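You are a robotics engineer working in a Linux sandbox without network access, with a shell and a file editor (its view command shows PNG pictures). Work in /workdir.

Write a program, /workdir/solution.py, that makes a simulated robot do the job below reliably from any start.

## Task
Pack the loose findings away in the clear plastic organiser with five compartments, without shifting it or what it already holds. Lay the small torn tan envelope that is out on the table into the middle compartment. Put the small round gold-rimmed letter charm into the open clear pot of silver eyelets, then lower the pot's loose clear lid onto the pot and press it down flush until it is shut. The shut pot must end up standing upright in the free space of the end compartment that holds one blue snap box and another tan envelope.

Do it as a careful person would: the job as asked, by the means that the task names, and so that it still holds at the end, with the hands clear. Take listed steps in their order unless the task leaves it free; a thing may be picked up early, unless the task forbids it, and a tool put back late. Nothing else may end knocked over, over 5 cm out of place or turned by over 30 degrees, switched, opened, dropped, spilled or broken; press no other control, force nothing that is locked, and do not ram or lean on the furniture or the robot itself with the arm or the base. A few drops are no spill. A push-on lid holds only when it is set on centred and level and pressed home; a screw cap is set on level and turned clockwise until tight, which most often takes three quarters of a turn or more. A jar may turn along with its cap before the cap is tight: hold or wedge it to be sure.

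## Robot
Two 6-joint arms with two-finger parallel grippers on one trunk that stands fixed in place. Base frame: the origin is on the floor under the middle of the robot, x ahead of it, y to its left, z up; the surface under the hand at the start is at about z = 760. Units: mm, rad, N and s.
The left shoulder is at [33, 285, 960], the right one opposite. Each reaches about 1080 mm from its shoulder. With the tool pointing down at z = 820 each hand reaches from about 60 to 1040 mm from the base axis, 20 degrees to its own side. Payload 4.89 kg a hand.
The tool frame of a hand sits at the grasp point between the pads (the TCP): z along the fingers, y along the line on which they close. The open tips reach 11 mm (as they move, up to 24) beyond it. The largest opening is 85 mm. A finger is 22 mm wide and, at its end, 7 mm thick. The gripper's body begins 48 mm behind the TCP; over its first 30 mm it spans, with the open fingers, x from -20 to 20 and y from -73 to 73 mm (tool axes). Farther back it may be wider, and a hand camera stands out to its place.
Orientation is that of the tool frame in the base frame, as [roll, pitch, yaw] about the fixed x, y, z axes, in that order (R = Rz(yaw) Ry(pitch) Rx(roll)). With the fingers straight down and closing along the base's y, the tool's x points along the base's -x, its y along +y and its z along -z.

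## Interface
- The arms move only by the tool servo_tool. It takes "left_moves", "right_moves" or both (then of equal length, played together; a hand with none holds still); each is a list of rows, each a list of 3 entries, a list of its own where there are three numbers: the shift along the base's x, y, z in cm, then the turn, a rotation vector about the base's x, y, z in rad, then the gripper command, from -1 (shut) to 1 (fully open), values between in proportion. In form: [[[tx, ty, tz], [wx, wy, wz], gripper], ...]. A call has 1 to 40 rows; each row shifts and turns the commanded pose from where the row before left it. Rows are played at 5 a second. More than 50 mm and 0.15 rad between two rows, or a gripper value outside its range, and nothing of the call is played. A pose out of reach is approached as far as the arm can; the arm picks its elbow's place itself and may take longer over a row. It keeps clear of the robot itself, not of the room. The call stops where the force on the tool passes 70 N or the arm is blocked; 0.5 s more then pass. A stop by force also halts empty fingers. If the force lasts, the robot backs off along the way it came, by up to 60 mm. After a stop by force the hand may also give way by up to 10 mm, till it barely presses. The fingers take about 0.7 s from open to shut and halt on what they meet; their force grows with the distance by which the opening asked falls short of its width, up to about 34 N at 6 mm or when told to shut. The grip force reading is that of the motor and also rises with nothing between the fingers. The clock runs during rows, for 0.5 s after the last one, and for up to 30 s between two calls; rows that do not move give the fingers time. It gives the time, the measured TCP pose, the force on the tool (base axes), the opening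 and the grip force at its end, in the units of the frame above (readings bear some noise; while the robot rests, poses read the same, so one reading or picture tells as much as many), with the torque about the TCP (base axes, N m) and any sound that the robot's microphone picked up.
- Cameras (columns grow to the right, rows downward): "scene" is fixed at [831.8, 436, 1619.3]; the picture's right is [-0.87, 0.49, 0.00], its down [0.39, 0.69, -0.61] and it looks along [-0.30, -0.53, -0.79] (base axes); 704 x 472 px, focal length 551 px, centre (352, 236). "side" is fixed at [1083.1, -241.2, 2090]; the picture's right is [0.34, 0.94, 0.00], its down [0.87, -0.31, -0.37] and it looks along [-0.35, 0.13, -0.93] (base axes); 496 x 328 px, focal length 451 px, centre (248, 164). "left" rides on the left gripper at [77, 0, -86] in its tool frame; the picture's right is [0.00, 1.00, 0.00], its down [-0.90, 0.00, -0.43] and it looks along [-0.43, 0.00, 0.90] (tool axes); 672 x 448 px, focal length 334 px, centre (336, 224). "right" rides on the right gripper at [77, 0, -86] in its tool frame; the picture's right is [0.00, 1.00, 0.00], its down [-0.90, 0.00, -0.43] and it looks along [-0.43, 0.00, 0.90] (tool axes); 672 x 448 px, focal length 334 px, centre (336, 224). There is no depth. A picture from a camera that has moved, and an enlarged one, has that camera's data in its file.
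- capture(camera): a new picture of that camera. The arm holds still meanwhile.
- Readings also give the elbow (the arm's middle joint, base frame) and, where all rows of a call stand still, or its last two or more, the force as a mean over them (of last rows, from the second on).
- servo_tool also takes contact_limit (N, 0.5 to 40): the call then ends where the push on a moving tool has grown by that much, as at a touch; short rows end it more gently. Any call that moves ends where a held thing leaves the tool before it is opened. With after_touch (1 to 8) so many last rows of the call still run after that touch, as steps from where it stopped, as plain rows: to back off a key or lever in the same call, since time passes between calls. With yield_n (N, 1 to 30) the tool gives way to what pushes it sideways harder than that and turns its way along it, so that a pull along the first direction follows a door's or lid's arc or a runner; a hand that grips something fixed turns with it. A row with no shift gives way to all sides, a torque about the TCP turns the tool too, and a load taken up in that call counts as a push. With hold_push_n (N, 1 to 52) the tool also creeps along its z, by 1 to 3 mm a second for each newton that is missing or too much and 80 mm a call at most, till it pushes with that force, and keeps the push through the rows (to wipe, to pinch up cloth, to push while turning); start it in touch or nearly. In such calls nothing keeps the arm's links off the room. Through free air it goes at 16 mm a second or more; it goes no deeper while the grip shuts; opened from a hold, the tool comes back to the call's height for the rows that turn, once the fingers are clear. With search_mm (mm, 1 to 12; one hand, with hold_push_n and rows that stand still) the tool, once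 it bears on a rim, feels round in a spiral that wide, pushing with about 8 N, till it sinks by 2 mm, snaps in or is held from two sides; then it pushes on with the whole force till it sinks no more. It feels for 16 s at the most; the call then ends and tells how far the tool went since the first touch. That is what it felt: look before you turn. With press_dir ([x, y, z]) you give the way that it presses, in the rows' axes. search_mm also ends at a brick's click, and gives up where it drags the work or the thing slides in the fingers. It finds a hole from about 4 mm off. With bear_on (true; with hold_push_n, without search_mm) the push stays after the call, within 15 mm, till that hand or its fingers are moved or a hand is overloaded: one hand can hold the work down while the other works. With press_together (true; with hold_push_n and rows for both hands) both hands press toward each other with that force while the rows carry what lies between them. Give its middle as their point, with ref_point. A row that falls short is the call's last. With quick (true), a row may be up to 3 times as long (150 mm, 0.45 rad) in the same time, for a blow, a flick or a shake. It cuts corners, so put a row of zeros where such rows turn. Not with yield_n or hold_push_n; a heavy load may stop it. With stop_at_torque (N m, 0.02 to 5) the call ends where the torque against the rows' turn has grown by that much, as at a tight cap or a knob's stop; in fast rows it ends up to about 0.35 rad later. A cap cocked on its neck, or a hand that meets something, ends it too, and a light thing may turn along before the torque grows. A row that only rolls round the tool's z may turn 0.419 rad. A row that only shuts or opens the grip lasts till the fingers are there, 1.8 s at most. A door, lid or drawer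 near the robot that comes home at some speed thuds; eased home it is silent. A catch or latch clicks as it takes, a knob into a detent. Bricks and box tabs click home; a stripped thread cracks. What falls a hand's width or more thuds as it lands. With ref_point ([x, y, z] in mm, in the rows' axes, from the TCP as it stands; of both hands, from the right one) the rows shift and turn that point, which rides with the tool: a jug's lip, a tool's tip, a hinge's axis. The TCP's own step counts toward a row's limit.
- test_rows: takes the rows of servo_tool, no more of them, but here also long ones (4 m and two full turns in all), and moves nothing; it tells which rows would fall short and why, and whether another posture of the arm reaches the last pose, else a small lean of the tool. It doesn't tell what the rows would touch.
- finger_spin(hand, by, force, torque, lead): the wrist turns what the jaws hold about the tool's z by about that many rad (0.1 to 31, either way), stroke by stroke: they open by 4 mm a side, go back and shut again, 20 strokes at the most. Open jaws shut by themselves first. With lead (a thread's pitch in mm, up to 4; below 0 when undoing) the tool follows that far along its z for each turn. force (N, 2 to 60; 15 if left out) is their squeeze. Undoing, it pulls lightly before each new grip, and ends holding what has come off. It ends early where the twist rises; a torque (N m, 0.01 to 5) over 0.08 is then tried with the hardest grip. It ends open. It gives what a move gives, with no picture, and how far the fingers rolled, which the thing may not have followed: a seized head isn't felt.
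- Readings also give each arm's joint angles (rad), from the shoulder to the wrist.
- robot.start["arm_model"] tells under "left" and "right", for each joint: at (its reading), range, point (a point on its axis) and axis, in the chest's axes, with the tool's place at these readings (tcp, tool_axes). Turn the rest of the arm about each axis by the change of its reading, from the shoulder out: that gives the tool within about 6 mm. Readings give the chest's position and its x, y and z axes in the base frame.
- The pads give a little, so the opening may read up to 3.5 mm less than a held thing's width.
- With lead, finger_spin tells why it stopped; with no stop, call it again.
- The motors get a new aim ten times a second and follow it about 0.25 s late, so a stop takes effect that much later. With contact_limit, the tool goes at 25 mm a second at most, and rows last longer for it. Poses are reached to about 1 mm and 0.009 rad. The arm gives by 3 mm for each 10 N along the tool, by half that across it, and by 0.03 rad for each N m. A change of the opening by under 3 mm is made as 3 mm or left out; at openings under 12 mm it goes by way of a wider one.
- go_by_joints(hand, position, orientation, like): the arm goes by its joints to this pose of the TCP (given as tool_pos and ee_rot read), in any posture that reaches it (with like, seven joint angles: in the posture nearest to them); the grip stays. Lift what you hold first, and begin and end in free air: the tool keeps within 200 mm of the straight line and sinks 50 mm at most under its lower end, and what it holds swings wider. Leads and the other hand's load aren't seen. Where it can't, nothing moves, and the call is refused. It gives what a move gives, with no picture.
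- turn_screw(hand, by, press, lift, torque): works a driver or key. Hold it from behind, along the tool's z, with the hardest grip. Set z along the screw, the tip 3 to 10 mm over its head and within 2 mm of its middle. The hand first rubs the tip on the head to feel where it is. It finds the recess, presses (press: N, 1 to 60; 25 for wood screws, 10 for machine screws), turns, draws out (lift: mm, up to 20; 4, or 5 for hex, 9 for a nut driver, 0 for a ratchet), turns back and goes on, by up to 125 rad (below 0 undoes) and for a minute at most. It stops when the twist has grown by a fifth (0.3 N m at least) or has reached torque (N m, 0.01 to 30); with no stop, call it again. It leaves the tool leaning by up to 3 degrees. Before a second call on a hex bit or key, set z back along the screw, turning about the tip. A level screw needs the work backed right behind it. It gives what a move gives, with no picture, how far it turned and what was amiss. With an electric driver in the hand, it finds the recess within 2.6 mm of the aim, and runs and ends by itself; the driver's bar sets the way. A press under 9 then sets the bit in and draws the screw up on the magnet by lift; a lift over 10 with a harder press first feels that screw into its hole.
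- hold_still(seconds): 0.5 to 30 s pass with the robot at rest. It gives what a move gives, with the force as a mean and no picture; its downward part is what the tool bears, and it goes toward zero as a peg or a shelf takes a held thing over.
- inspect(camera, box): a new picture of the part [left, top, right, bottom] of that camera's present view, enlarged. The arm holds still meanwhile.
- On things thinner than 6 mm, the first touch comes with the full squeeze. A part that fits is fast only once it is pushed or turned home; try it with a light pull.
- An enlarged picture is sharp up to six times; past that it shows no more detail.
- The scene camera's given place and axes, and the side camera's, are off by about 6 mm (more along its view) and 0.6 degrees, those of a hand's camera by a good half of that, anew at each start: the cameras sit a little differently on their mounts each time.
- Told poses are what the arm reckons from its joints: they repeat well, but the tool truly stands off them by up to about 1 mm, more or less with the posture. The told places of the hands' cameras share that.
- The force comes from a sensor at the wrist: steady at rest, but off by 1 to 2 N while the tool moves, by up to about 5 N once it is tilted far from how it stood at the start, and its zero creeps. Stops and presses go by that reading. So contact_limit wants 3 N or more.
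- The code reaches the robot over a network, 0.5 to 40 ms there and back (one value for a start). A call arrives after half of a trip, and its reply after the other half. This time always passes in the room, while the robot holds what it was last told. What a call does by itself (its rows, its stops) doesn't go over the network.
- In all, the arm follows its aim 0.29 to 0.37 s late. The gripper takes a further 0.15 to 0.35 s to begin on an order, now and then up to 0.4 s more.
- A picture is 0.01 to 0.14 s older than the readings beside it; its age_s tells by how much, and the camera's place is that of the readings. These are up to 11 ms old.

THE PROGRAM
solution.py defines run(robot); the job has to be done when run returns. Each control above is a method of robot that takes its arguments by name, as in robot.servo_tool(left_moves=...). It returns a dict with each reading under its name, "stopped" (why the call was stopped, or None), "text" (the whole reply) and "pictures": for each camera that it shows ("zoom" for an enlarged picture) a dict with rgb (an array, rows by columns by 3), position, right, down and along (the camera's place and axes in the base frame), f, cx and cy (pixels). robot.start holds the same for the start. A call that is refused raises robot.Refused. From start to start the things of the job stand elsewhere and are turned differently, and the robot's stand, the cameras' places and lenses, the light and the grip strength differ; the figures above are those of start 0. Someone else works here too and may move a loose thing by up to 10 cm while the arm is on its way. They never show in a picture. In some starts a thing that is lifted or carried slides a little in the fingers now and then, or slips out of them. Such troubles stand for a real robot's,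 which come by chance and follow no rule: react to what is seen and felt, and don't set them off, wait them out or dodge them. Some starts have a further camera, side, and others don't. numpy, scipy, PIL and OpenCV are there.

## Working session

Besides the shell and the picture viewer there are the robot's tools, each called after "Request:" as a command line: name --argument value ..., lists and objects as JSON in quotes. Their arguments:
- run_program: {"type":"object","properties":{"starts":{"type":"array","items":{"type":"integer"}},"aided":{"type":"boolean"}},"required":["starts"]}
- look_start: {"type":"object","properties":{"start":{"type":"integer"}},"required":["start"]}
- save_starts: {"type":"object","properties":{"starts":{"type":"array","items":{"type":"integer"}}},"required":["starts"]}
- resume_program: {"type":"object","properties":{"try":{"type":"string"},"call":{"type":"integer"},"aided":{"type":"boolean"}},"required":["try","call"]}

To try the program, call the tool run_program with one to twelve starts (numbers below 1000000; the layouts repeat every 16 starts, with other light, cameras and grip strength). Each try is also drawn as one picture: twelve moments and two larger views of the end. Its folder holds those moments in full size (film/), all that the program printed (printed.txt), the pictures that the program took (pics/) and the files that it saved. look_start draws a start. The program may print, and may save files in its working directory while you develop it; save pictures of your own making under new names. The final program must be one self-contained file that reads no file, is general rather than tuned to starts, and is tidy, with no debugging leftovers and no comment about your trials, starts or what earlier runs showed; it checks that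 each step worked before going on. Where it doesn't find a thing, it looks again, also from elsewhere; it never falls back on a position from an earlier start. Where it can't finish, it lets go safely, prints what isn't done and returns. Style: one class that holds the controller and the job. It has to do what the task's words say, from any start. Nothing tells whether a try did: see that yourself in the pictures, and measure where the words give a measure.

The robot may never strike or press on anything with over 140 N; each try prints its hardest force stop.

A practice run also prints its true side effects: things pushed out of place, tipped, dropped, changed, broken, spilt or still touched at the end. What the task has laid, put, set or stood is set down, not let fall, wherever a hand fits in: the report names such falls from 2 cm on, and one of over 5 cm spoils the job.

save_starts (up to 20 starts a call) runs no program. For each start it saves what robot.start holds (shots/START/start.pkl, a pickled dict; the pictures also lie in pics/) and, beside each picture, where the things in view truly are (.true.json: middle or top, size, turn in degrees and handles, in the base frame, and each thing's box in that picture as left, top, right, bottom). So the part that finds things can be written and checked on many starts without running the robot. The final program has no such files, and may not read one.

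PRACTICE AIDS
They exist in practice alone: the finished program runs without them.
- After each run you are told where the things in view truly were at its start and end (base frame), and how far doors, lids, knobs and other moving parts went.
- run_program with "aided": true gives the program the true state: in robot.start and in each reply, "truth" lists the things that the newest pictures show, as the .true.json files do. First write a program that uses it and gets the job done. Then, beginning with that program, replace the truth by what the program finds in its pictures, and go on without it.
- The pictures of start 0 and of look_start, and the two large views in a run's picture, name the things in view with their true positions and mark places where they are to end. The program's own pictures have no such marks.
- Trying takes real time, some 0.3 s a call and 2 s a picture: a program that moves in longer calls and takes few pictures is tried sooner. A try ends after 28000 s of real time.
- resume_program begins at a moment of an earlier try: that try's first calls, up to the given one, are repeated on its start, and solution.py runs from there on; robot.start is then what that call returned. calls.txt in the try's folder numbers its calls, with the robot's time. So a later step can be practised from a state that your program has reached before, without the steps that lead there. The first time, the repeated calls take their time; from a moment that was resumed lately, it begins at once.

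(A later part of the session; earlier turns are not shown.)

```bash
cd /workdir && sed -n 1,345p dev/main.py
```

```text
"""Packs the loose findings into the clear organiser.

The hand cameras find everything. Each is first calibrated on the printed top of the snap box
in the end compartment. Units are mm, rad and N; a "place" is [x, y, heading] in the base frame.
"""
import itertools
import math
from collections import namedtuple

import cv2
import numpy as np
from scipy import ndimage
from scipy.optimize import least_squares, minimize
from scipy.spatial import KDTree
from scipy.spatial.transform import Rotation

SIDE = {'left': 1, 'right': -1}
REACH = 870.0                 # from an arm's first axis, with the tool pointing down
HIGH_REACH = 775.0            # the same with the hand high up
SPAN = 895.0                  # the fingertips keep within this of a point on that axis, 60 under the table
MAX_YAW = 2.0
TRIES = 12                    # of a step
SEARCHES = 3                  # of the whole table, for a thing that is not found
REST = (np.zeros(3), np.zeros(3))

TABLE = 760.0
SKIM = TABLE + 10             # underside of a load over the bare table
CARRY = TABLE + 38            # and over the pot and other small things
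CLEAR = TABLE + 85            # empty fingertips: above all that is near
HIGH = TABLE + 380            # and above all that is on the table

# The organiser's frame has its origin on the snap box in the end compartment, where the white
# line of its print meets its front edge; x runs along the compartment, y toward the others.
BOX_TOP = TABLE + 23.4
WALL_TOP = TABLE + 52.4
FLOOR = TABLE + 2
FRONT_WALL = -48.4            # inner face
FORECOURT = -131.0            # where a load is looked over before it goes in
END_BAY = -8.6
MIDDLE_BAY = np.array([14.5, 100.0])
BAY_WIDTH = 52.5
WALL_MARGIN = 3.0             # that the hand keeps from the walls
FOOTPRINT = np.array([[-51.0, -39.0], [260.0, 239.0]])   # with the open lid behind it
OPEN_LID = np.array([[160.0, -39.0], [260.0, 239.0]])    # its part that stands up in the hand's way
PRINT = (('navy', 1, 52, -35, -1), ('red', 1, 52, 1, 12), ('tan', 62, 95, -30, 8),
         ('bare', -35, -14, -30, 10), ('navy', -40, 5, 25, 55), ('navy', 30, 85, 25, 55),
         ('red', -40, 85, 57, 68), ('tan', -28, -2, 28, 52))

POT_RIM, POT_RADIUS = 26.7, 22.5
SHUT_HEIGHT, LID_HEIGHT, LID_RADIUS = 29.0, 5.0, 24.0
LID_TILT = 0.2                # as it is hooked over the rim
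POT_TILT = 0.06               # as it is let into its space, its foot away from the snap box
# Bright edges of the clear parts: radius, and height from the part's top.
LID_RINGS = ((19.15, -0.2), (20.97, -0.2), (23.5, -0.7), (23.6, -5.0))
RIM_RING = ((21.85, 0.0),)
COLLAR_RING = ((22.7, -7.5),)
TAB_OUTLINE = np.array([(20.5, -16), (27.1, -12.5), (28.8, -1.9), (29.4, 7.2), (21, 13.4)])
ENVELOPE_ROLL = 0.035         # of the hand: the finger at its thin end is lower than the one at its flap
ENVELOPE_OUTLINE = np.array([(-23.3, 23), (-8, 23.3), (-7, 11.6), (23.6, 13.4), (23.9, -16.3),
                             (-7, -15), (-7, -18), (-24.2, -23)])

# seen_at: height of its look from above; likeness: least score of a candidate.
Look = namedtuple('Look', 'seen_at likeness')
THINGS = {'envelope': Look(5, 0.35), 'charm': Look(3, 0.06), 'lid': Look(3, 0.2), 'pot': Look(11, 0.25)}

# The jaws before the grip, on the thing (within slack) and as asked; how far it hangs below the fingertips.
Grip = namedtuple('Grip', 'kind opening width slack squeeze hang')
ENVELOPE_ENDS = Grip('envelope', 60, 46.5, 2, 44, 0)
ENVELOPE_SIDES = Grip('envelope', 44, 29, 2.5, 26, 0)
FINGERTIPS = Grip('envelope', 0, 0, 0, 0, 0)
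CHARM_RIM = Grip('charm', 28, 19, 2.5, 15, 0)
LID_RIM = Grip('lid', 58, 48, 2.5, 44, 0)
LID_ON_POT = Grip('lid', 72, 48, 2.5, 44, 23)
POT_TOP = Grip('pot', 58, 48, 2.5, 44, 18)
LEAST_GRIP = 2.0              # force of fingers that hold something


class Packer:
    """The controller and the job. A step that goes wrong raises an error and is tried anew."""

    def __init__(self, robot):
        self.robot = robot
        self.state = robot.start
        self.lens, self.shoulder = {}, {}
        for hand in SIDE:
            position, turn = self.pose(hand)
            pic = self.mounted(robot.start['pictures'][hand], np.zeros(6))
            self.lens[hand] = dict(pic, origin=turn.inv().apply(pic['origin'] - position),
                                   axes=turn.inv().as_matrix() @ pic['axes'])
            axis = np.add(robot.start['arm_model'][hand]['point'][0], robot.start['chest position'])
            self.shoulder[hand] = axis[:2]
        self.opening = {hand: 85.0 for hand in SIDE}
        self.lean = np.zeros(3)   # of the tool from the vertical: a turn about ahead and left
        self.mount = {}           # hand: how its camera sits off the told place
        self.frames = {}          # hand: the organiser's frame as that arm measures it
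        self.frame = None
        self.hand = None          # the hand at work
        self.load = None          # its grip on what it holds
        self.refuge = None        # where that can be set down
        self.felt_table = TABLE   # the table's height as that hand last felt it
        self.places = {}          # thing: where it was last seen
        self.hints = {kind: [] for kind in THINGS}
        self.clutter = None       # points at which the table is not bare
        self.blocked = []         # places at which the fingers did not get down
        self.snapped = False

    # ------------------------------------------------------------------ geometry

    @staticmethod
    def spin(angle):
        return np.array([[math.cos(angle), -math.sin(angle)], [math.sin(angle), math.cos(angle)]])

    @staticmethod
    def wrap(angle, period=2 * math.pi):
        return (angle + period / 2) % period - period / 2

    @staticmethod
    def tip_reach(width):
        """How far the fingertips stand out beyond the TCP at this opening."""
        return math.sqrt(57.5 ** 2 - (width / 2 - 5.5) ** 2) - 33.3

    @staticmethod
    def peak(profile):
        """Fractional index and height of a profile's maximum."""
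        i = int(np.clip(np.argmax(profile), 1, len(profile) - 2))
        a, b, c = profile[i - 1:i + 2]
        return i + float(np.clip(0.5 * (a - c) / min(a - 2 * b + c, -1e-9), -1, 1)), b

    def from_organiser(self, local):
        return self.frame[:2] + np.asarray(local, float) @ self.spin(self.frame[2]).T

    def to_organiser(self, xy):
        return (np.asarray(xy)[..., :2] - self.frame[:2]) @ self.spin(self.frame[2])

    def room(self, xy, part=FOOTPRINT):
        """Distance of points from the organiser."""
        local = self.to_organiser(xy)
        return np.linalg.norm(local - np.clip(local, *part), axis=-1)

    def accessible(self, xy):
        """Whether a hand can come down at these points without touching the organiser."""
        return (self.room(xy) > 5) & (self.room(xy, OPEN_LID) > 75)

    # ------------------------------------------------------------------ motion

    def pose(self, hand=None):
        hand = hand or self.hand
        return (np.array(self.state[hand + '_tool_pos'], float),
                Rotation.from_euler('xyz', self.state[hand + '_ee_rot']))

    def xy(self):
        return self.pose()[0][:2]

    def yaw(self):
        ahead = self.pose()[1].apply([-1, 0, 0])
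        return math.atan2(ahead[1], ahead[0])

    def width(self):
        return self.state[self.hand + '_width']

    def gripping(self):
        return self.state[self.hand + '_finger_force'] > LEAST_GRIP

    def tips(self):
        return self.pose()[0][2] - self.tip_reach(self.width())

    def play(self, rows, **options):
        """Plays rows of [shift, turn]; tells whether a touch ended them."""
        command = float(np.clip(self.opening[self.hand] / 42.5 - 1, -1, 1))
        rows = [[[float(v) / 10 for v in shift], [float(v) for v in turn], command]
                for shift, turn in rows]
        stopped = None
        while rows and not stopped:
            self.state = self.robot.servo_tool(**{self.hand + '_moves': rows[:40]}, **options)
            self.snapped |= 'snap' in self.state['text']
            stopped = self.state['stopped']
            rows = [] if 'out of reach' in self.state['text'] else rows[40:]
        if self.load and (not self.gripping() or 'left the tool' in (stopped or '')):
            kind, self.load = self.load.kind, None
            self.places[kind] = self.xy()
            raise RuntimeError(f'the {kind} slipped out of the fingers')
        if stopped and ('contact_limit' not in options or 'force' not in stopped):
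            raise RuntimeError(stopped)
        return bool(stopped)

    def rows_to(self, legs, step):
        """Rows of straight legs (xy, fingertip height, yaw; None stays), the tool pointing down."""
        turn, rows = self.pose()[1], []
        here = np.r_[self.xy(), self.tips(), self.yaw()]
        for xy, tips, yaw in legs:
            there = np.r_[here[:2] if xy is None else xy[:2], here[2] if tips is None else tips,
                          here[3] if yaw is None else yaw]
            way, residual = there - here, (turn * self.downward(here[3]).inv()).as_rotvec()
            count = math.ceil(max(np.linalg.norm(way[:3]) / step, abs(way[3]) / 0.11,
                                  np.linalg.norm(residual) / 0.03, 1))
            for share in np.arange(1, count + 1) / count:
                aim = Rotation.from_rotvec(residual * (1 - share)) * self.downward(here[3] + way[3] * share)
                rows.append((way[:3] / count, (aim * turn.inv()).as_rotvec()))
                turn = aim
            rows.append(REST)
            here = there
        return rows

    def move(self, xy=None, tips=None, yaw=None, step=30, **options):
        return self.play(self.rows_to([(xy, tips, yaw)], step), **options)

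    def downward(self, yaw):
        lean = Rotation.from_rotvec(self.lean)
        return Rotation.from_euler('z', yaw) * lean * Rotation.from_euler('y', math.pi)

    def shift(self, by, count=1, **options):
        rows = [(np.asarray(by, float) / count, np.zeros(3))] * count
        return self.play(rows + [REST], **options)

    def settle(self, xy, slack, heading=0.0):
        """Nudges the hand until it reads within slack (along, across the heading) of xy."""
        for k in range(16):
            miss = (xy - self.xy()) @ self.spin(heading)
            if (abs(miss) <= slack).all():
                return
            dither = 0.4 * np.array([0, (-1) ** (k // 2)]) * (slack[1] > slack[0])
            self.shift([*self.spin(heading) @ (0.6 * miss + dither), 0])

    def jaws(self, opening):
        self.opening[self.hand] = opening
        self.play([REST] * 3)

    def ceiling(self, xy):
        """The greatest height of the fingertips over xy."""
        return TABLE - 60 + math.sqrt(max(SPAN ** 2 - np.sum((xy - self.shoulder[self.hand]) ** 2), 0))

    def travel(self, xy, tips, yaw):
        """Takes the empty hand up, across and down; high up it stops short rather than sinks."""
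        if tips == HIGH:
            way = xy[:2] - self.shoulder[self.hand]
            xy = self.shoulder[self.hand] + way * min(HIGH_REACH / np.linalg.norm(way), 1)
        level = max(CLEAR, self.tips(), tips)
        rise, arrive = (min(level, max(self.ceiling(end[:2]), CLEAR + 20)) for end in (self.xy(), xy))
        legs = [(None, rise, None)] * int(self.tips() < rise - 2) + [(xy, arrive, yaw)]
        self.play(self.rows_to(legs + [(None, tips, None)] * int(tips < arrive - 2), 45))

    def carry(self, xy, yaw, least=SKIM):
        """Takes the load to xy, round the organiser where it can, and as low as the way allows."""
        radius = self.load.width / 2 + 25
        need = np.clip(self.room(self.xy()) - 1, 20, radius)
        low, high = FOOTPRINT[0] - radius - 8, FOOTPRINT[1] + radius + 8
        near, far = self.from_organiser(low), self.from_organiser([low[0], high[1]])
        level, route = WALL_TOP + 11, [xy]
        for corners in ([], [near], [far], [near, far], [far, near]):
            points = [self.xy(), *corners, xy[:2]]
            way = np.vstack([np.linspace(a, b, 60) for a, b in zip(points, points[1:])])
            if self.room(way).min() >= need:
                level, route = max(least, SKIM if self.bare(way, radius - 8) else CARRY), points[1:]
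                break
        tips = level + self.load.hang
        legs = [(None, tips, None)] * int(abs(self.tips() - tips) > 2)
        self.play(self.rows_to(legs + [(point, tips, yaw) for point in route], 30))
        if level == SKIM:
            self.refuge = np.r_[xy[:2], yaw]

    def bare(self, way, margin):
        """Whether nothing stands within the margin of the way."""
        if self.load.kind != 'pot' and 'pot' in self.places:
            if np.linalg.norm(way - self.places['pot'][:2], axis=1).min() < margin + POT_RADIUS:
                return False
        return (KDTree(way).query(self.clutter)[0] < margin).sum() < 40

    def barest(self, xy, distance, clutter):
        """The spot at this distance from xy that is freest of clutter and clear of the organiser."""
        spots = np.array([xy[:2] + self.spin(k * math.pi / 12) @ [distance, 0] for k in range(24)])
        met = (np.linalg.norm(clutter[:, None] - spots, axis=-1) < 52).sum(0)
        return spots[np.argmin(met + 100 * np.maximum(85 - self.room(spots), 0))]

    def use(self, hand):
        """Makes this the hand at work, with the other one out of its way."""
        if hand == self.hand:
            return
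        self.hand = next(other for other in SIDE if other != hand)
        self.park()
        self.hand = hand
        self.frame = self.frames.get(hand, self.frame)

    def park(self):
        rest = np.array([420, 450 * SIDE[self.hand]])
        self.travel(rest, HIGH - 50, 0)
        if np.linalg.norm(self.xy() - rest) > 30:
            raise RuntimeError(f'the {self.hand} hand does not get out of the way')

    def choose_hand(self, usual, *spots):
        """Takes the usual hand, or the other where only that one reaches all spots."""
        far = {hand: max(np.linalg.norm(spot[:2] - self.shoulder[hand]) for spot in spots)
               for hand in SIDE}
        self.use(usual if far[usual] <= REACH else min(far, key=far.get))
        if self.hand not in self.mount:
            self.calibrate()

    # ------------------------------------------------------------------ pictures

    @staticmethod
    def mounted(pic, mount):
        """The picture with its camera's true place and axes."""
        u, _, v = np.linalg.svd(np.stack([pic['right'], pic['down'], pic['along']], axis=1))
        return dict(pic, origin=pic['position'] + u @ v @ mount[:3],
                    axes=u @ v @ Rotation.from_rotvec(mount[3:]).as_matrix())

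    @staticmethod
    def project(pic, points):
        seen = (np.asarray(points, float) - pic['origin']) @ pic['axes']
        return seen[..., :2] / np.maximum(seen[..., 2:], 1) * pic['f'] + [pic['cx'] - 0.5, pic['cy'] - 0.5]

    @staticmethod
    def on_level(pic, pixels, z):
        flat = (pixels - [pic['cx'] - 0.5, pic['cy'] - 0.5]) / pic['f']
        rays = np.c_[flat, np.ones(len(flat))] @ pic['axes'].T
        return (pic['origin'] + rays * (z - pic['origin'][2]) / rays[:, 2:])[:, :2]

    def picture(self, xy, z, half):
        """An enlarged picture, by the hand at work, of a level patch round xy."""
        position, turn = self.pose()
        lens = self.lens[self.hand]
        corners = np.array([[-1, -1], [-1, 1], [1, -1], [1, 1]]) * half @ self.spin(self.yaw()).T + xy[:2]
        pixels = self.project(lens, turn.inv().apply(np.c_[corners, [z] * 4] - position))
        whole = np.array(lens['rgb'].shape[1::-1])
        low, high = np.clip(pixels.min(0), 0, whole), np.clip(pixels.max(0), 0, whole)
        size = whole * np.clip(math.ceil(((high - low) / whole).max() * 56) / 56, 1 / 5.6, 1)
        corner = np.clip((low + high - size) / 2, 0, whole - size).astype(int)
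        box = [int(round(v)) for v in (*corner, *(corner + size))]
        pic = self.robot.inspect(camera=self.hand, box=box)['pictures']['zoom']
        return self.mounted(pic, self.mount.get(self.hand, np.zeros(6)))

    def look_down(self, xy, z, half, yaw, ahead=28, tips=CLEAR):
        """Brings the camera nearly straight above xy and takes its picture."""
        if self.load:
            self.carry(self.lookout(xy, yaw, ahead), yaw, CARRY)
        else:
            self.travel(self.lookout(xy, yaw, ahead), tips, yaw)
        return self.picture(xy, z, half)

    def lookout(self, xy, yaw, ahead=28):
        return xy[:2] + self.spin(yaw) @ [self.lens[self.hand]['origin'][0] - ahead, 0]

    def plan(self, pic, xy, z, half, scale=1.0, yaw=0.0):
        """The picture as a map of level z, rows along the yaw: colours, places, what is in view."""
        along, across = (np.arange(-h, h + 1e-6, 1 / scale) for h in np.broadcast_to(half, 2).round())
        grid = np.stack(np.meshgrid(along, across, indexing='ij'), -1) @ self.spin(yaw).T + xy[:2]
```

```bash
cd /workdir && sed -n 595,1032p dev/main.py
```

```text
        if -wall < LID_RADIUS + POT_RADIUS:
            raise RuntimeError('the free space in the end compartment is too short for the pot')
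        return self.from_organiser([(wall + LID_RADIUS - POT_RADIUS + POT_TILT * SHUT_HEIGHT) / 2, END_BAY])

    # ------------------------------------------------------------------ searching

    def scan(self, xy):
        """Looks over the table from high up; gives the pictures with the areas that they map."""
        self.travel(xy, HIGH, 0)
        middles = [self.xy() + [35, 180 * side] for side in (-1, 1)]
        return [(self.picture(middle, TABLE, np.array([170, 185])), middle, (170, 215)) for middle in middles]

    def candidates(self, views, kind):
        """Places outside the organiser that look like the thing, the likeliest first."""
        found = []
        for pic, middle, half in views:
            colours, grid, in_view = self.plan(pic, middle, TABLE + THINGS[kind].seen_at, half)
            score = self.likeness(kind, colours)
            good = (score == ndimage.maximum_filter(score, 25)) & (score > THINGS[kind].likeness)
            good &= ndimage.minimum_filter(in_view, 25, mode='constant') & self.accessible(grid)
            found += [(value, *xy) for value, xy in zip(score[good], grid[good])]
        spots = []
        for _, *xy in sorted(found, reverse=True):
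            near = min(np.linalg.norm(xy - shoulder) for shoulder in self.shoulder.values()) < REACH + 40
            if near and all(np.linalg.norm(xy - spot) > 25 for spot in spots):
                spots.append(np.array(xy))
        return spots[:3]

    def survey(self, offset=(0, 0)):
        """Looks over the whole table with both hands, for the organiser and the loose things."""
        views = []
        for hand in ('right', 'left'):
            self.use(hand)
            for x in (465, 735):
                views += self.scan([x + offset[0], (170 + offset[1]) * SIDE[hand]])
        if not self.frames:
            headings = np.radians(np.arange(-180, 180, 10))
            matches = [self.spot_organiser(*view, headings) for view in views]
            score, frame = max(matches, key=lambda match: match[0])
            if score < 0.15:
                raise LookupError('the organiser is nowhere to be seen')
            self.frame = frame
        self.hints = {kind: self.candidates(views, kind) for kind in THINGS}
        maps = [self.plan(pic, middle, TABLE, half) for pic, middle, half in views]
        self.clutter = np.vstack([grid[self.busy(colours) & in_view] for colours, grid, in_view in maps])

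    def examine(self, kind, xy, tips):
        """Looks round xy from this height; gives the thing's exact place and the picture, or None."""
        z = TABLE + THINGS[kind].seen_at
        for within in (50, 25, 25):
            yaw = 0.0
            if self.load:         # keep the load beside the organiser, not over it
                yaws = sorted(np.arange(-MAX_YAW, MAX_YAW + 0.01, 0.25), key=abs)
                yaw = max(yaws, key=lambda yaw: min(self.room(self.lookout(xy, yaw)), 46))
            pic = self.look_down(xy, z, within + 30, yaw, tips=tips)
            middle, score = self.best_spot(pic, kind, xy, z, within)
            if score < THINGS[kind].likeness or not self.accessible(middle):
                return None
            if np.linalg.norm(middle - xy[:2]) < 12:
                pic = self.picture(middle, z, 48)
                place = self.recognise(pic, kind, middle)
                return None if place is None else (place, pic)
            xy = middle
        return None

    def guesses(self, kind):
        """Where to look for a thing, and from how high: at its last place, round that, all over."""
        if kind in self.places:
            last = self.places[kind][:2]
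            around = [last + self.spin(angle) @ [80, 0] for angle in np.arange(6) * math.pi / 3]
            yield from ((spot, CLEAR) for spot in [last, *filter(self.accessible, around)])
        else:
            yield from ((spot, HIGH) for spot in self.hints[kind])
        if not self.load:
            for offset in ((0, 0), (-50, 110)):
                self.survey(offset)
                yield from ((spot, HIGH) for spot in self.hints[kind])

    def locate(self, kind, usual, *then):
        """Finds a thing, with a hand that also reaches the spots where it is to go."""
        for guess, tips in self.guesses(kind):
            if not self.load:
                self.choose_hand(usual, guess, *then)
            found = self.examine(kind, guess, tips)
            if found and tips == HIGH:
                found = self.examine(kind, found[0], CLEAR)
            if found:
                self.places[kind] = found[0]
                self.clutter = self.clutter[np.linalg.norm(self.clutter - found[0][:2], axis=1) > 60]
                return found
        self.places.pop(kind, None)
        raise LookupError(f'the {kind} is nowhere to be seen')

    # ------------------------------------------------------------------ handling

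    def wall_room(self, grip, xy, yaw):
        """How far the parts of the hand keep from the organiser as it takes this grip."""
        linkage = 17 if grip.hang else 34         # how far it stands out at the height of the walls
        parts = [(u, v) for u in (-16, 0, 16) for v in np.linspace(-1, 1, 15) * (grip.opening / 2 + linkage)]
        return self.room(xy[:2] + parts @ self.spin(yaw).T)

    def crowding(self, pic, grip, place, yaw):
        """How much is in the way of the open fingers: other things, the walls, what they met before."""
        colours, grid, in_view = self.plan(pic, place, TABLE + 5, 50)
        u, v = abs(np.moveaxis((grid - place[:2]) @ self.spin(yaw), -1, 0))
        under = (self.busy(colours) & in_view)[(u < 14) & (abs(v - grip.opening / 2 - 8) < 7)].mean()
        walls = np.maximum(8 - self.wall_room(grip, place, yaw), 0).sum()
        tried = sum(abs(self.wrap(old[2] - yaw, math.pi)) < 0.15
                    for old in self.blocked if np.linalg.norm(old[:2] - place[:2]) < 10)
        return 3 * under + walls + 2 * tried

    def best_yaw(self, pic, grip, place, options):
        """Of options (yaw, cost) the yaw at which the open fingers are freest round the thing."""
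        options = [(self.wrap(yaw), cost) for yaw, cost in options]
        return min((cost + 0.05 * abs(yaw) + self.crowding(pic, grip, place, yaw), yaw)
                   for yaw, cost in options if abs(yaw) <= MAX_YAW)[1]

    def hover(self, grip, xy, yaw, roll=0.0):
        """Brings the fingers above xy, or as little beside it as the walls need; gives that spot."""
        beside = [xy[:2] + self.spin(yaw) @ [step, 0] for step in sorted(range(-9, 10), key=abs)]
        xy = next((spot for spot in beside if self.wall_room(grip, spot, yaw).min() > WALL_MARGIN), None)
        if xy is None:
            raise RuntimeError(f'the {grip.kind} is too near the organiser')
        self.jaws(grip.opening)
        self.travel(xy, CLEAR, yaw)
        self.lean = np.array([roll, 0, 0])
        self.move(xy, WALL_TOP + 6)
        if np.linalg.norm(self.xy() - xy) > 2.5:
            raise RuntimeError(f'the {grip.kind} is out of reach')
        return xy

    def pick(self, grip, xy, yaw, roll=0.0):
        """Pinches a thing, a flat one with the fingertips at the table, and lifts it a little."""
        sink = self.tip_reach(grip.width) - self.tip_reach(grip.opening)
        dip = abs(roll) * (grip.opening / 2 + 7)
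        self.blocked.append(np.r_[xy[:2], yaw])
        xy = self.hover(grip, xy, yaw, roll)
        if self.move(xy, TABLE + (grip.hang + sink if grip.hang else 4 + dip), step=5, contact_limit=4):
            raise RuntimeError(f'the fingers met something on the way down to the {grip.kind}')
        if not grip.hang:
            if not self.shift([0, 0, -15], 15, contact_limit=3) or self.tips() > TABLE + 2.8 + dip:
                raise RuntimeError(f'no bare table was felt beside the {grip.kind}')
            overhang = max(TABLE + dip - 1 - self.tips(), 0)      # of the lower finger, at the table's edge
            self.shift([0, 0, overhang + sink - 0.5 - abs(roll) * (grip.opening - grip.width) / 2])
            self.felt_table = self.tips() - sink
        self.blocked.pop()
        try:
            self.jaws(grip.width + 4)             # so that the fingers meet it gently
            self.jaws(grip.squeeze)
            if abs(self.width() - grip.width) > grip.slack or not self.gripping():
                raise RuntimeError(f'the fingers missed the {grip.kind}')
        except RuntimeError:
            self.jaws(grip.opening)               # nothing is to ride up between them
            raise
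        self.load, self.refuge = grip, np.r_[xy[:2], yaw]
        self.move(tips=SKIM + grip.hang + dip, step=10)

    def release(self, extra=7):
        """Opens the fingers a little and rises straight up."""
        self.places[self.load.kind], self.load = self.xy(), None
        self.jaws(self.width() + extra)
        self.move(tips=max(self.tips(), CLEAR), step=20)
        self.lean = np.zeros(3)

    def let_go(self):
        """Sets a load down where the table is known to be free, and brings the hand up."""
        self.lean = np.zeros(3)
        if self.load:
            pot = self.places.get('pot')
            if self.load.kind != 'pot' and pot is not None and np.linalg.norm(self.refuge[:2] - pot[:2]) < 60:
                self.refuge[:2] = self.barest(pot, 80, self.clutter)
            self.carry(self.refuge, self.refuge[2])
            self.move(tips=TABLE + self.load.hang - 1, step=3, contact_limit=3)
            self.release()
        elif self.hand:
            self.move(tips=max(self.tips(), CLEAR))

    def held_lid(self):
        """Pose of the lid in the fingers, with or without the pot, and the picture of it."""
        above = SHUT_HEIGHT - self.load.hang if self.load.hang else LID_HEIGHT
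        guess = np.r_[self.xy(), self.tips() + above]
        pic = self.picture(guess, guess[2], 36)
        lid, score = self.fit_rings(pic, LID_RINGS, guess, 4, 5)
        if score < 0.6:
            raise RuntimeError('the lid is not to be made out in the fingers')
        return lid, pic

    def level_lid(self, slope=(0, 0)):
        """Leans the hand until the lid in it has this slope; gives its pose and the picture."""
        for _ in range(4):
            lid, pic = self.held_lid()
            excess = (lid[3:] - slope) @ self.spin(self.yaw())
            if np.hypot(*excess) < 0.03:
                return lid, pic
            self.lean = self.lean + [-excess[1], excess[0], 0]
            if np.linalg.norm(self.lean) > 0.2:
                break
            self.move()
        raise RuntimeError('the lid sits askew in the fingers')

    def bring_near_pot(self, yaw):
        way = self.xy() - self.places['pot'][:2]
        self.carry(self.places['pot'][:2] + way * min(70 / np.linalg.norm(way), 1), yaw)

    def bring_over_pot(self, yaw):
        """Carries the load to straight above the open pot, which may have been moved meanwhile."""
        pot = self.places['pot']
        for _ in range(3):
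            self.carry(pot, yaw, CARRY)
            rim = np.r_[pot[:2], TABLE + POT_RIM + 1]
            seen, score = self.fit_rings(self.picture(rim, rim[2], 40), RIM_RING, rim, 4, 2)
            if score > 0.3 and np.linalg.norm(seen[:2] - pot[:2]) < 3:
                return pot[:2]
            last, (pot, pic) = pot, self.locate('pot', self.hand)
            if np.linalg.norm(pot[:2] - last[:2]) < 1.5:
                self.carry(pot, yaw, CARRY)
                return pot[:2]
        raise RuntimeError('the pot does not stay where it was seen')

    # ------------------------------------------------------------------ the job

    def envelope_in_bay(self):
        """Whether the envelope lies in the middle compartment."""
        spot = self.from_organiser(MIDDLE_BAY)
        yaw = self.wrap(self.frame[2] - SIDE[self.hand] * math.pi / 2, math.pi + 0.2)
        pic = self.look_down(spot, FLOOR + 8, 75, yaw, 15, CLEAR + 40)
        middle, _ = self.best_spot(pic, 'envelope', spot, FLOOR + 8, 45)
        place, score = self.fit_envelope(pic, middle, FLOOR + 8)
        return score > 0.55 and abs(self.to_organiser(place)[1] - MIDDLE_BAY[1]) < 12

    def slide_envelope(self, place, body):
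        """Slides the envelope under the shut fingertips toward where the table is barest."""
        pic = self.look_down(place, TABLE, 110, 0, 70, CLEAR + 80)
        colours, grid, in_view = self.plan(pic, place, TABLE, 110)
        others = grid[self.busy(colours) & in_view & (np.linalg.norm(grid - place[:2], axis=-1) > 36)]
        goal = self.barest(place, 55, others)
        yaw = self.best_yaw(pic, FINGERTIPS, body, [(self.frame[2] + k * math.pi / 2, 0) for k in range(4)])
        spot = self.hover(FINGERTIPS, body, yaw)
        if not self.move(spot, TABLE - 1, step=5, contact_limit=3) or self.tips() > TABLE + 15:
            raise RuntimeError('the envelope is not felt under the fingertips')
        self.play([REST] * 3 + [(np.r_[goal - place[:2], 0] / 9, np.zeros(3))] * 9, hold_push_n=5)
        self.move(tips=CLEAR)
        self.places['envelope'] = goal

    def pick_envelope(self):
        """Takes the envelope squarely; one that lies hemmed in is first slid clear."""
        for slides in range(3):
            place, pic = self.locate('envelope', 'left', self.from_organiser(MIDDLE_BAY))
            body = place[:2] + self.spin(place[2]) @ [6, 0]
            if place[3] > 0:
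                grip, aim, square = ENVELOPE_ENDS, place[:2], place[2] + math.pi / 2
            else:
                grip, aim, square = ENVELOPE_SIDES, body, place[2]
            yaw = self.best_yaw(pic, grip, aim, [(square, 0), (square + math.pi, 0)])
            if slides == 2 or self.crowding(pic, grip, aim, yaw) < 1.7:
                return self.pick(grip, aim, yaw, ENVELOPE_ROLL * math.sin(yaw - place[2]))
            self.slide_envelope(place, body)

    def stow_envelope(self):
        if 'envelope' in self.places and self.room(self.places['envelope']) < 30 and self.envelope_in_bay():
            return
        self.pick_envelope()
        yaws = [self.wrap(self.frame[2] + turn) for turn in (math.pi / 2, -math.pi / 2)]
        lengthwise = min(yaws, key=lambda yaw: abs(yaw - self.yaw()))
        self.carry(self.from_organiser([FORECOURT, MIDDLE_BAY[1]]), lengthwise)
        z = self.tips() + 4
        held, score = self.fit_envelope(self.picture(self.xy(), z, 44), self.xy(), z)
        outline = held[:2] + ENVELOPE_OUTLINE * [1, held[3]] @ self.spin(held[2]).T
        across = self.to_organiser(outline)[:, 1] - self.to_organiser(self.xy())[1]
        aside = (across.min() + across.max()) / 2
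        if score < 0.55 or np.ptp(across) > BAY_WIDTH - 2.5 or abs(aside) > (4 if held[3] > 0 else 10):
            raise RuntimeError('the envelope has slid in the fingers')
        aim = self.from_organiser(MIDDLE_BAY - [0, aside])
        over_wall = [(None, WALL_TOP + 3.5, None), (aim, None, None), (None, WALL_TOP - 5, None)]
        self.play(self.rows_to(over_wall, 30))
        self.move(aim, FLOOR + 8, step=5, contact_limit=3)
        if self.tips() > FLOOR + 18:
            raise RuntimeError('the envelope caught on the way into its compartment')
        self.release(6)
        if not self.envelope_in_bay():
            raise RuntimeError('the envelope is not seen in the middle compartment')

    def charm_in_pot(self):
        pot, pic = self.locate('pot', 'right')
        return self.best_spot(pic, 'charm', pot, TABLE + 14, 15)[1] > 0.2

    def drop_in_charm(self):
        if self.charm_in_pot():
            return
        place, pic = self.locate('charm', 'right', self.places['pot'])
        anyway = [(yaw, 0) for yaw in np.arange(-1.6, 1.61, 0.2)]
        self.pick(CHARM_RIM, place, self.best_yaw(pic, CHARM_RIM, place, anyway))
        self.bring_near_pot(self.yaw())
        self.move(self.bring_over_pot(self.yaw()), self.felt_table + POT_RIM + 2, step=5, contact_limit=3)
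        self.release(4)
        if not self.charm_in_pot():
            raise RuntimeError('the charm is not seen in the pot')

    def seat_lid(self, yaw):
        """Hooks the tilted lid over the rim and draws the pot along, which centres it; then presses."""
        self.bring_near_pot(yaw)
        pot = self.bring_over_pot(yaw)
        lid, rim = self.level_lid()[0], self.felt_table + POT_RIM
        if abs(lid[2] - self.tips() - LID_HEIGHT - 0.7) > 2.2:
            raise RuntimeError('the lid has slid in the fingers')
        ahead = np.r_[self.spin(self.yaw())[:, 0], 0]
        tilt, still = LID_TILT * np.cross(ahead, [0, 0, 1]), np.zeros(3)
        edge = np.r_[lid[:2], self.tips()] - POT_RADIUS * ahead - self.pose()[0]
        way = np.r_[pot - lid[:2], rim + 3 - self.tips()] - 2.5 * ahead
        self.play([(way / 3, tilt / 3)] * 3 + [REST], ref_point=edge.tolist())
        self.shift([0, 0, -6.5], 5, contact_limit=3)
        on_rim = self.tips()
        draw, level = [(1.5 * ahead, still)] * 3, [(0.4 * ahead, -tilt / 5)] * 5
        self.play([([0, 0, 0.7], still), *draw, *level, REST],
                  ref_point=Rotation.from_rotvec(tilt).apply(edge).tolist())
        if not self.shift([0, 0, -5], 5, contact_limit=4) or self.tips() > on_rim - 0.9:
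            raise RuntimeError('the lid does not go onto the pot')
        self.places['pot'] = self.xy()
        self.release()

    def press_lid(self, pot):
        """Presses on the middle of the lid with the shut fingers until it snaps."""
        self.jaws(0)
        self.travel(pot, TABLE + SHUT_HEIGHT + 12, 0)
        if not self.shift([0, 0, -17], 10, contact_limit=4):
            self.move(tips=CLEAR)
            raise RuntimeError('the pot is no longer under the fingers')
        for force in (18, 28):
            if not self.snapped:
                self.play([REST] * 12, hold_push_n=force)
        self.move(tips=CLEAR)

    def pick_by_lid(self, grip, place, pic):
        """Takes the lid, or the shut pot, with the fingers clear of the lid's tab."""
        across_tab = [(place[2] + back + turn, abs(turn) + back)
                      for back in (0, math.pi) for turn in np.arange(-3, 4) * 0.2]
        self.pick(grip, place, self.best_yaw(pic, grip, place, across_tab))

    def check_pot(self):
        """The pot's place and picture; a lid that lies askew on it is taken off."""
        pot, pic = self.locate('pot', 'right')
        lid, score = self.fit_rings(pic, LID_RINGS, np.r_[pot[:2], TABLE + SHUT_HEIGHT + 2], 13, 5)
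        if score > 0.4 and np.hypot(*lid[3:]) > 0.055:
            self.pick_by_lid(LID_ON_POT, np.r_[lid[:2], self.tab_heading(pic, lid)], pic)
            self.load = LID_RIM
            raise RuntimeError('the lid lay askew on the pot')
        return pot, pic

    def shut_pot(self):
        pot, pic = self.check_pot()
        if math.isnan(pot[2]):
            self.snapped = False
            self.pick_by_lid(LID_RIM, *self.locate('lid', 'right', pot))
            anyway = [(yaw, 0.1 * abs(yaw - self.frame[2])) for yaw in np.arange(-1.6, 1.61, 0.2)]
            self.seat_lid(self.best_yaw(pic, POT_TOP, pot, anyway))
            pot, _ = self.check_pot()
            if math.isnan(pot[2]):
                raise RuntimeError('the lid is not seen on the pot')
        if not self.snapped:
            self.press_lid(pot)

    def pot_in_bay(self):
        """Whether the shut pot stands upright on the floor of the end compartment."""
        top = np.r_[self.from_organiser([FRONT_WALL / 2, END_BAY]), FLOOR + SHUT_HEIGHT]
        lid, score = self.fit_rings(self.look_down(top, top[2], 40, self.frame[2], 10), LID_RINGS, top, 6, 5)
        return score > 0.4 and lid[2] < top[2] + 6 and np.hypot(*lid[3:]) < 0.1

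    def stow_pot(self):
        if self.room(self.places.get('pot', np.zeros(2))) < 30 and self.pot_in_bay():
            return
        if not self.snapped:
            self.shut_pot()
        self.choose_hand('right', self.from_organiser([0, END_BAY]))
        spot = self.measure_gap()
        pot, pic = self.locate('pot', self.hand, spot)
        if math.isnan(pot[2]):
            self.snapped = False
            raise RuntimeError('the pot is open')
        self.pick_by_lid(POT_TOP, pot, pic)
        yaw = self.wrap(self.frame[2] + self.yaw() - pot[2])      # with the tab over the snap box
        if abs(yaw) > MAX_YAW:
            self.refuge[2] -= math.copysign(1.6, self.wrap(pot[2] - self.frame[2]))
            raise RuntimeError('the pot has to be turned and gripped anew')
        self.carry(self.from_organiser([FORECOURT, END_BAY]), yaw)
        slope = -POT_TILT * self.spin(self.frame[2])[:, 0]
        self.lean = np.cross(np.r_[slope @ self.spin(yaw), 0], [0, 0, 1])
        self.move()
        lid, pic = self.level_lid(slope)
        if self.line_scores(pic, self.line_picture(pic, lid, 0.2), self.ring_points(COLLAR_RING), lid) < 0.2:
            self.load, self.snapped = LID_RIM, False
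            raise RuntimeError('the lid came off the pot')
        if lid[2] - self.tips() < SHUT_HEIGHT - POT_TOP.hang - 2:
            raise RuntimeError('the pot has slid in the fingers')
        aim = self.xy() + spot - lid[:2] + self.spin(self.frame[2]) @ [3, 0]       # well clear of the wall
        self.carry(aim, yaw)
        if self.move(aim, WALL_TOP + 2.5, step=5, contact_limit=3):
            raise RuntimeError('the pot caught on the way into its compartment')
        lid, _ = self.held_lid()
        if np.hypot(*lid[3:] - slope) > 0.045 or np.linalg.norm(spot - lid[:2]) > 6:
            raise RuntimeError('the pot has slid in the fingers')
        foot = SHUT_HEIGHT / 2 * (lid[3:] - slope)
        self.settle(self.xy() + spot - lid[:2] - foot, np.array([0.35, 1.2]), self.frame[2])
        self.release(6)
        if not self.pot_in_bay():
            raise RuntimeError('the pot is not seen standing in the end compartment')

    def attempt(self, step, what):
        """Carries a step out, anew after any trouble; tells whether it is done."""
        searches = 0
        for _ in range(TRIES):
            try:
                self.let_go()
                step()
                return True
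            except (RuntimeError, LookupError, ValueError, self.robot.Refused) as trouble:
                print(f'{what}: {trouble}')
                searches += isinstance(trouble, LookupError)
                if searches == SEARCHES:
                    break
        return False

    def run(self):
        steps = {'find the organiser': (self.survey, None),
                 'lay the envelope into the middle compartment': (self.stow_envelope, 'find the organiser'),
                 'put the charm into the pot': (self.drop_in_charm, 'find the organiser'),
                 'shut the pot': (self.shut_pot, 'put the charm into the pot'),
                 'stand the pot in the end compartment': (self.stow_pot, 'shut the pot')}
        done = {None}
        for what, (step, needs) in steps.items():
            if needs in done and self.attempt(step, what):
                done.add(what)
        self.attempt(self.park, 'clear the hands')
        left = [what for what in steps if what not in done]
        print('Not done: ' + '; '.join(left) if left else 'All is packed.')


def run(robot):
    Packer(robot).run()
```

```bash
cd /workdir && tail -15 solution.py && ls runs | tail -20 && sed -n 130,150p runs/051_start123/calls.txt | cut -c1-160; cat runs/051_start123/printed.txt
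```

```text
    _carry(self,*a); L(f"{self.state['clock']:.0f}s",'carry',self.load,self.xy(),self.tips())
Packer.carry=_c

def run(robot):
    pics={h:robot.capture(camera=h)['pictures'][h] for h in SIDE}
    st=dict(robot.hold_still(seconds=0.5)); st['pictures']=pics
    st['arm_model']={h:{'point':[[60,420*SIDE[h],0]]} for h in SIDE}; st['chest position']=[0,0,960]
    robot.start=st
    self=Packer(robot); self.hand='right'
    def tr():
        o=robot.capture(camera='right')
        T={t['name']:t for t in o.get('truth',[]) if 'eyelet pot' in t['name']}
        print([(n,t['centre'],t.get('tilt')) for n,t in T.items()]); return T
    pot=np.array(tr()['eyelet pot']['centre'][:2])
    self.press_lid(pot); print('snapped',self.snapped); self.move(pot+[49,0]); tr()
050_start119
051_start122
051_start123
051_start124
051_start125
051_start126
051_start127
051_start128
051_start129
051_start130
051_start131
051_start132
051_start133
052_start112
053_start1
053_start11
053_start15
054_start11
054_start13
054_start18
130 242.2 s servo_tool
131 243.3 s servo_tool
132 245.2 s servo_tool
133 246.9 s servo_tool
134 248.6 s servo_tool
135 250.0 s servo_tool
136 251.0 s servo_tool
137 251.1 s inspect
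138 252.4 s servo_tool
139 252.4 s inspect
140 253.6 s servo_tool
141 253.6 s inspect
142 253.8 s inspect
143 259.3 s servo_tool
144 260.8 s servo_tool
145 261.8 s servo_tool
146 263.8 s servo_tool
147 265.4 s servo_tool
148 267.3 s servo_tool
149 268.3 s servo_tool
150 269.8 s servo_tool
shut the pot: the lid does not go onto the pot
shut the pot: the lid lay askew on the pot
shut the pot: the lid lay askew on the pot
shut the pot: the lid lay askew on the pot
shut the pot: the lid lay askew on the pot
shut the pot: the lid lay askew on the pot
shut the pot: the lid lay askew on the pot
shut the pot: the lid lay askew on the pot
shut the pot: the lid lay askew on the pot
shut the pot: the lid lay askew on the pot
shut the pot: the lid lay askew on the pot
shut the pot: the lid lay askew on the pot
Not done: shut the pot; stand the pot in the end compartment
```

Request:
resume_program --try "051_start123" --call 142 --aided true

```text
start 123: the program ran to its end; ended at 270 s after 12 calls; force stops 0; side effects: none; picture: runs/055_start123/film.png
truly, at the start (base frame, mm): torn envelope middle [460.0, 310.0, 765.0], turned 64.0 degrees; organiser third bay top [798.0, 149.0, 762.0], turned -90.0 degrees; letter charm middle [687.0, 39.0, 761.0], turned 151.0 degrees; eyelet pot middle [478.0, 116.0, 773.0], turned 30.0 degrees; organiser fifth bay top [798.0, 41.0, 762.0], turned -90.0 degrees; maroon button middle [760.0, 281.0, 774.0], turned -70.0 degrees; navy button middle [737.0, 261.0, 774.0], turned -70.0 degrees; press lever middle [851.0, 640.0, 902.0], turned to -48.0 degrees (shut -48.0, open 1.0); cream button middle [761.0, 262.0, 774.0], turned -70.0 degrees; brad box middle [750.0, 262.0, 767.0], turned -90.0 degrees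; seed bead bag middle [834.0, 262.0, 788.0], turned -90.0 degrees; gem jar lid middle [729.0, 203.0, 782.0], turned -90.0 degrees; purple gem jar middle [742.0, 203.0, 782.0], turned -90.0 degrees; leaf charm packet middle [825.0, 261.0, 768.0], turned -90.0 degrees; red eyelet setter middle [924.0, 258.0, 842.0], turned -90.0 degrees; topaz gem jar middle [762.0, 203.0, 782.0], turned -90.0 degrees
truly, at the end (base frame, mm): torn envelope middle [781.0, 148.0, 769.0], turned 90.0 degrees; organiser third bay top [798.0, 149.0, 762.0], turned -90.0 degrees; letter charm middle [543.0, 90.0, 774.0], turned 158.0 degrees; eyelet pot middle [547.0, 90.0, 773.0], turned 31.0 degrees; organiser fifth bay top [798.0, 41.0, 762.0], turned -90.0 degrees; eyelet pot lid middle [546.0, 92.0, 789.0], turned -91.0 degrees; gold star snap box middle [757.0, 95.0, 773.0], turned -91.0 degrees; gem jar lid middle [729.0, 203.0, 782.0], turned -90.0 degrees; ribbon slide middle [756.0, 148.0, 763.0], turned -90.0 degrees; purple gem jar middle [742.0, 203.0, 782.0], turned -90.0 degrees; topaz gem jar middle [762.0, 203.0, 782.0], turned -90.0 degrees; pewter flower snap box middle [805.0, 38.0, 773.0], turned -90.0 degrees; bead organiser middle [801.0, 150.0, 787.0], turned -90.0 degrees; amber gem jar middle [782.0, 203.0, 782.0], turned -90.0 degrees; bronze flower snap box middle [833.0, 95.0, 773.0], turned -90.0 degrees; brad box middle [750.0, 262.0, 767.0], turned -90.0 degrees
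truly, parts that move: press lever turns from -48 (shut) to 1 (open) degrees: -48 at the start, -48 to -48 on the way, -48 at the end; teal setter grip slides from 0 (shut) to 40 (open) mm: -0 at the start, -0 to -0 on the way, -0 at the end; yellow setter grip slides from 0 (shut) to 40 (open) mm: -0 at the start, -0 to -0 on the way, -0 at the end; organiser lid turns from 0 (shut) to 144 (open) degrees: 144.1 at the start, 144.1 to 144.1 on the way, 144.1 at the end; red setter grip slides from 0 (shut) to 40 (open) mm: -0 at the start, -0 to -0 on the way, -0 at the end
[('eyelet pot', [546.0, 90.0, 773.0], 0), ('eyelet pot lid', [545.0, 91.0, 789.0], 9)]
snapped False
[('eyelet pot', [547.0, 90.0, 773.0], 0), ('eyelet pot lid', [546.0, 92.0, 789.0], 8)]
```

```bash
cd /workdir && cat dev/x7.py; for s in 11 13 18; do echo == $s; cut -c1-170 runs/054_start$s/printed.txt | head -40; done
```

```text
def run(robot):
    p=Packer(robot); p.survey()
    rec=[]
    _sh=Packer.shift
    def sh(self,*a,**k):
        r=_sh(self,*a,**k); rec.append((r,round(self.tips()-760,1))); return r
    Packer.shift=sh
    for k,dz in enumerate(DZ):
        try:
            p.let_go()
            pot,pic=p.locate('pot','right')
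            if math.isnan(pot[2]):
                p.pick_by_lid(LID_RIM,*p.locate('lid','right',pot)); felt=p.felt_table; gr=p.tips(); p.felt_table+=dz
                try: p.seat_lid(p.frame[2]); ok='ok'
                except RuntimeError as e:
                    ok=str(e)[:22]
                    if 'not go' not in ok: raise
                    p.places['pot']=p.xy(); p.release()
                pot,pic=p.locate('pot','right')
                lid,score=p.fit_rings(pic,LID_RINGS,np.r_[pot[:2],TABLE+SHUT_HEIGHT+2],6,5)
                T=[(t.get('tilt'),t['centre'][2]) for t in robot.inspect(camera='right',box=[226,200,446,347]).get('truth',[]) if t['name']=='eyelet pot lid']
                L('SEAT dz',dz,'felt',felt-760,rec[-2],rec[-1],ok,'slope',lid[3:],lid[2]-760,T,'SNAP' if p.snapped else '')
                if p.snapped: break
            lid,score=p.fit_rings(pic,LID_RINGS,np.r_[pot[:2],TABLE+SHUT_HEIGHT+2],6,5)
            p.pick_by_lid(LID_ON_POT,np.r_[lid[:2],p.tab_heading(pic,lid)],pic); p.load=LID_RIM
        except RuntimeError as e: L('ERR',str(e))
    p.let_go(); p.park()
DZ=[1.5,1,0.5,2,0,1.5,1,0.5,2,0,-0.5,1,0.5,-0.5,-1,-1]
== 11
== 13
== 18
```

```bash
cd /workdir && for s in 11 13 18; do echo == $s; grep -a -E "SEAT|ERR" runs/054_start$s/log.txt | cut -c1-190 ; done
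```

```text
== 11
SEAT dz 1.50 felt -0.73 (False 28.60) (True 25.10) ok slope [0.019 0.001] 30.62 ((0 787.00)) 
== 13
SEAT dz 1.50 felt -0.75 (False 27.70) (True 25.10) ok slope [0.004 -0.004] 30.43 ((0 787.00)) 
SEAT dz 1 felt -0.22 (False 28.60) (True 24.90) ok slope [0.003 -0.015] 30.46 ((0 787.00)) 
SEAT dz 0.50 felt -0.72 (False 27.20) (True 24.70) ok slope [0.007 -0.010] 30.35 ((0 787.00)) 
SEAT dz 2 felt -0.92 (False 28.50) (True 24.90) ok slope [0.000 -0.011] 30.47 ((0 787.00)) 
SEAT dz 0 felt -0.72 (False 27.10) (True 24.80) ok slope [0.003 -0.011] 30.46 ((0 787.00)) 
SEAT dz 1.50 felt -0.62 (False 28.30) (True 24.90) ok slope [0.011 -0.012] 30.34 ((0 787.00)) 
SEAT dz 1 felt -0.92 (False 28.20) (True 24.80) ok slope [0.008 -0.016] 30.45 ((0 787.00)) 
SEAT dz 0.50 felt -0.42 (False 27.00) (True 24.90) ok slope [0.008 -0.008] 30.39 ((0 787.00)) 
SEAT dz 2 felt -0.72 (False 28.50) (True 24.90) ok slope [0.011 -0.007] 30.45 ((0 787.00)) 
SEAT dz 0 felt -0.82 (False 26.80) (True 25.00) ok slope [0.010 -0.013] 30.34 ((0 787.00)) 
SEAT dz -0.50 felt -0.82 (True 26.90) (True 24.70) ok slope [0.006 -0.010] 30.44 ((0 787.00)) 
SEAT dz 0.50 felt -0.12 (False 27.70) (True 24.90) ok slope [-0.001 -0.007] 30.61 ((0 787.00)) 
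SEAT dz -0.50 felt -0.62 (False 26.90) (True 25.90) ok slope [0.081 0.002] 31.85 ((4 789.00)) 
SEAT dz -1 felt -0.72 (True 26.80) (True 24.90) ok slope [0.008 -0.013] 30.37 ((0 787.00)) 
== 18
SEAT dz 1.50 felt -0.65 (False 27.80) (True 25.10) ok slope [0.015 -0.006] 30.85 ((0 787.00)) 
SEAT dz 1 felt -0.55 (False 27.20) (True 25.20) ok slope [0.012 -0.010] 30.91 ((0 787.00)) 
SEAT dz 0.50 felt -0.55 (False 27.10) (True 25.10) ok slope [0.006 0.006] 31.37 ((0 787.00)) 
SEAT dz 2 felt -0.66 (False 29.40) (True 25.20) ok slope [0.008 -0.001] 31.07 ((0 787.00)) 
SEAT dz 0 felt -0.76 (True 28.40) (True 25.00) ok slope [0.008 0.006] 31.19 ((0 787.00)) 
SEAT dz 1.50 felt -0.56 (False 27.70) (True 25.20) ok slope [0.007 -0.013] 31.45 ((0 787.00)) 
SEAT dz 1 felt -0.46 (False 28.10) (True 25.10) ok slope [0.005 -0.013] 31.10 ((0 787.00)) 
SEAT dz 0.50 felt -0.76 (True 28.30) (True 25.10) ok slope [0.010 -0.012] 31.25 ((0 787.00)) 
SEAT dz 2 felt -0.46 (False 29.20) (True 25.20) ok slope [0.013 -0.011] 31.05 ((0 787.00)) 
SEAT dz 0 felt -0.46 (False 27.40) (True 25.20) ok slope [0.007 -0.012] 31.15 ((0 787.00)) 
SEAT dz -0.50 felt -0.55 (True 28.70) (True 25.10) ok slope [0.009 -0.016] 31.04 ((0 787.00)) 
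SEAT dz 1 felt -0.46 (False 27.80) (True 25.30) ok slope [0.011 -0.011] 31.19 ((0 787.00)) 
SEAT dz 0.50 felt -0.66 (False 27.80) (True 25.20) ok slope [0.007 -0.013] 31.34 ((0 787.00)) 
SEAT dz -0.50 felt -0.66 (True 27.10) (True 25.10) ok slope [0.007 -0.015] 31.09 ((0 787.00)) 
SEAT dz -1 felt -0.46 (True 27.40) (True 25.10) ok slope [0.010 -0.009] 30.88 ((0 787.00)) 
SEAT dz -1 felt -0.66 (True 27.10) (True 25.00) ok slope [0.012 0.008] 30.98 ((0 787.00)) 
```

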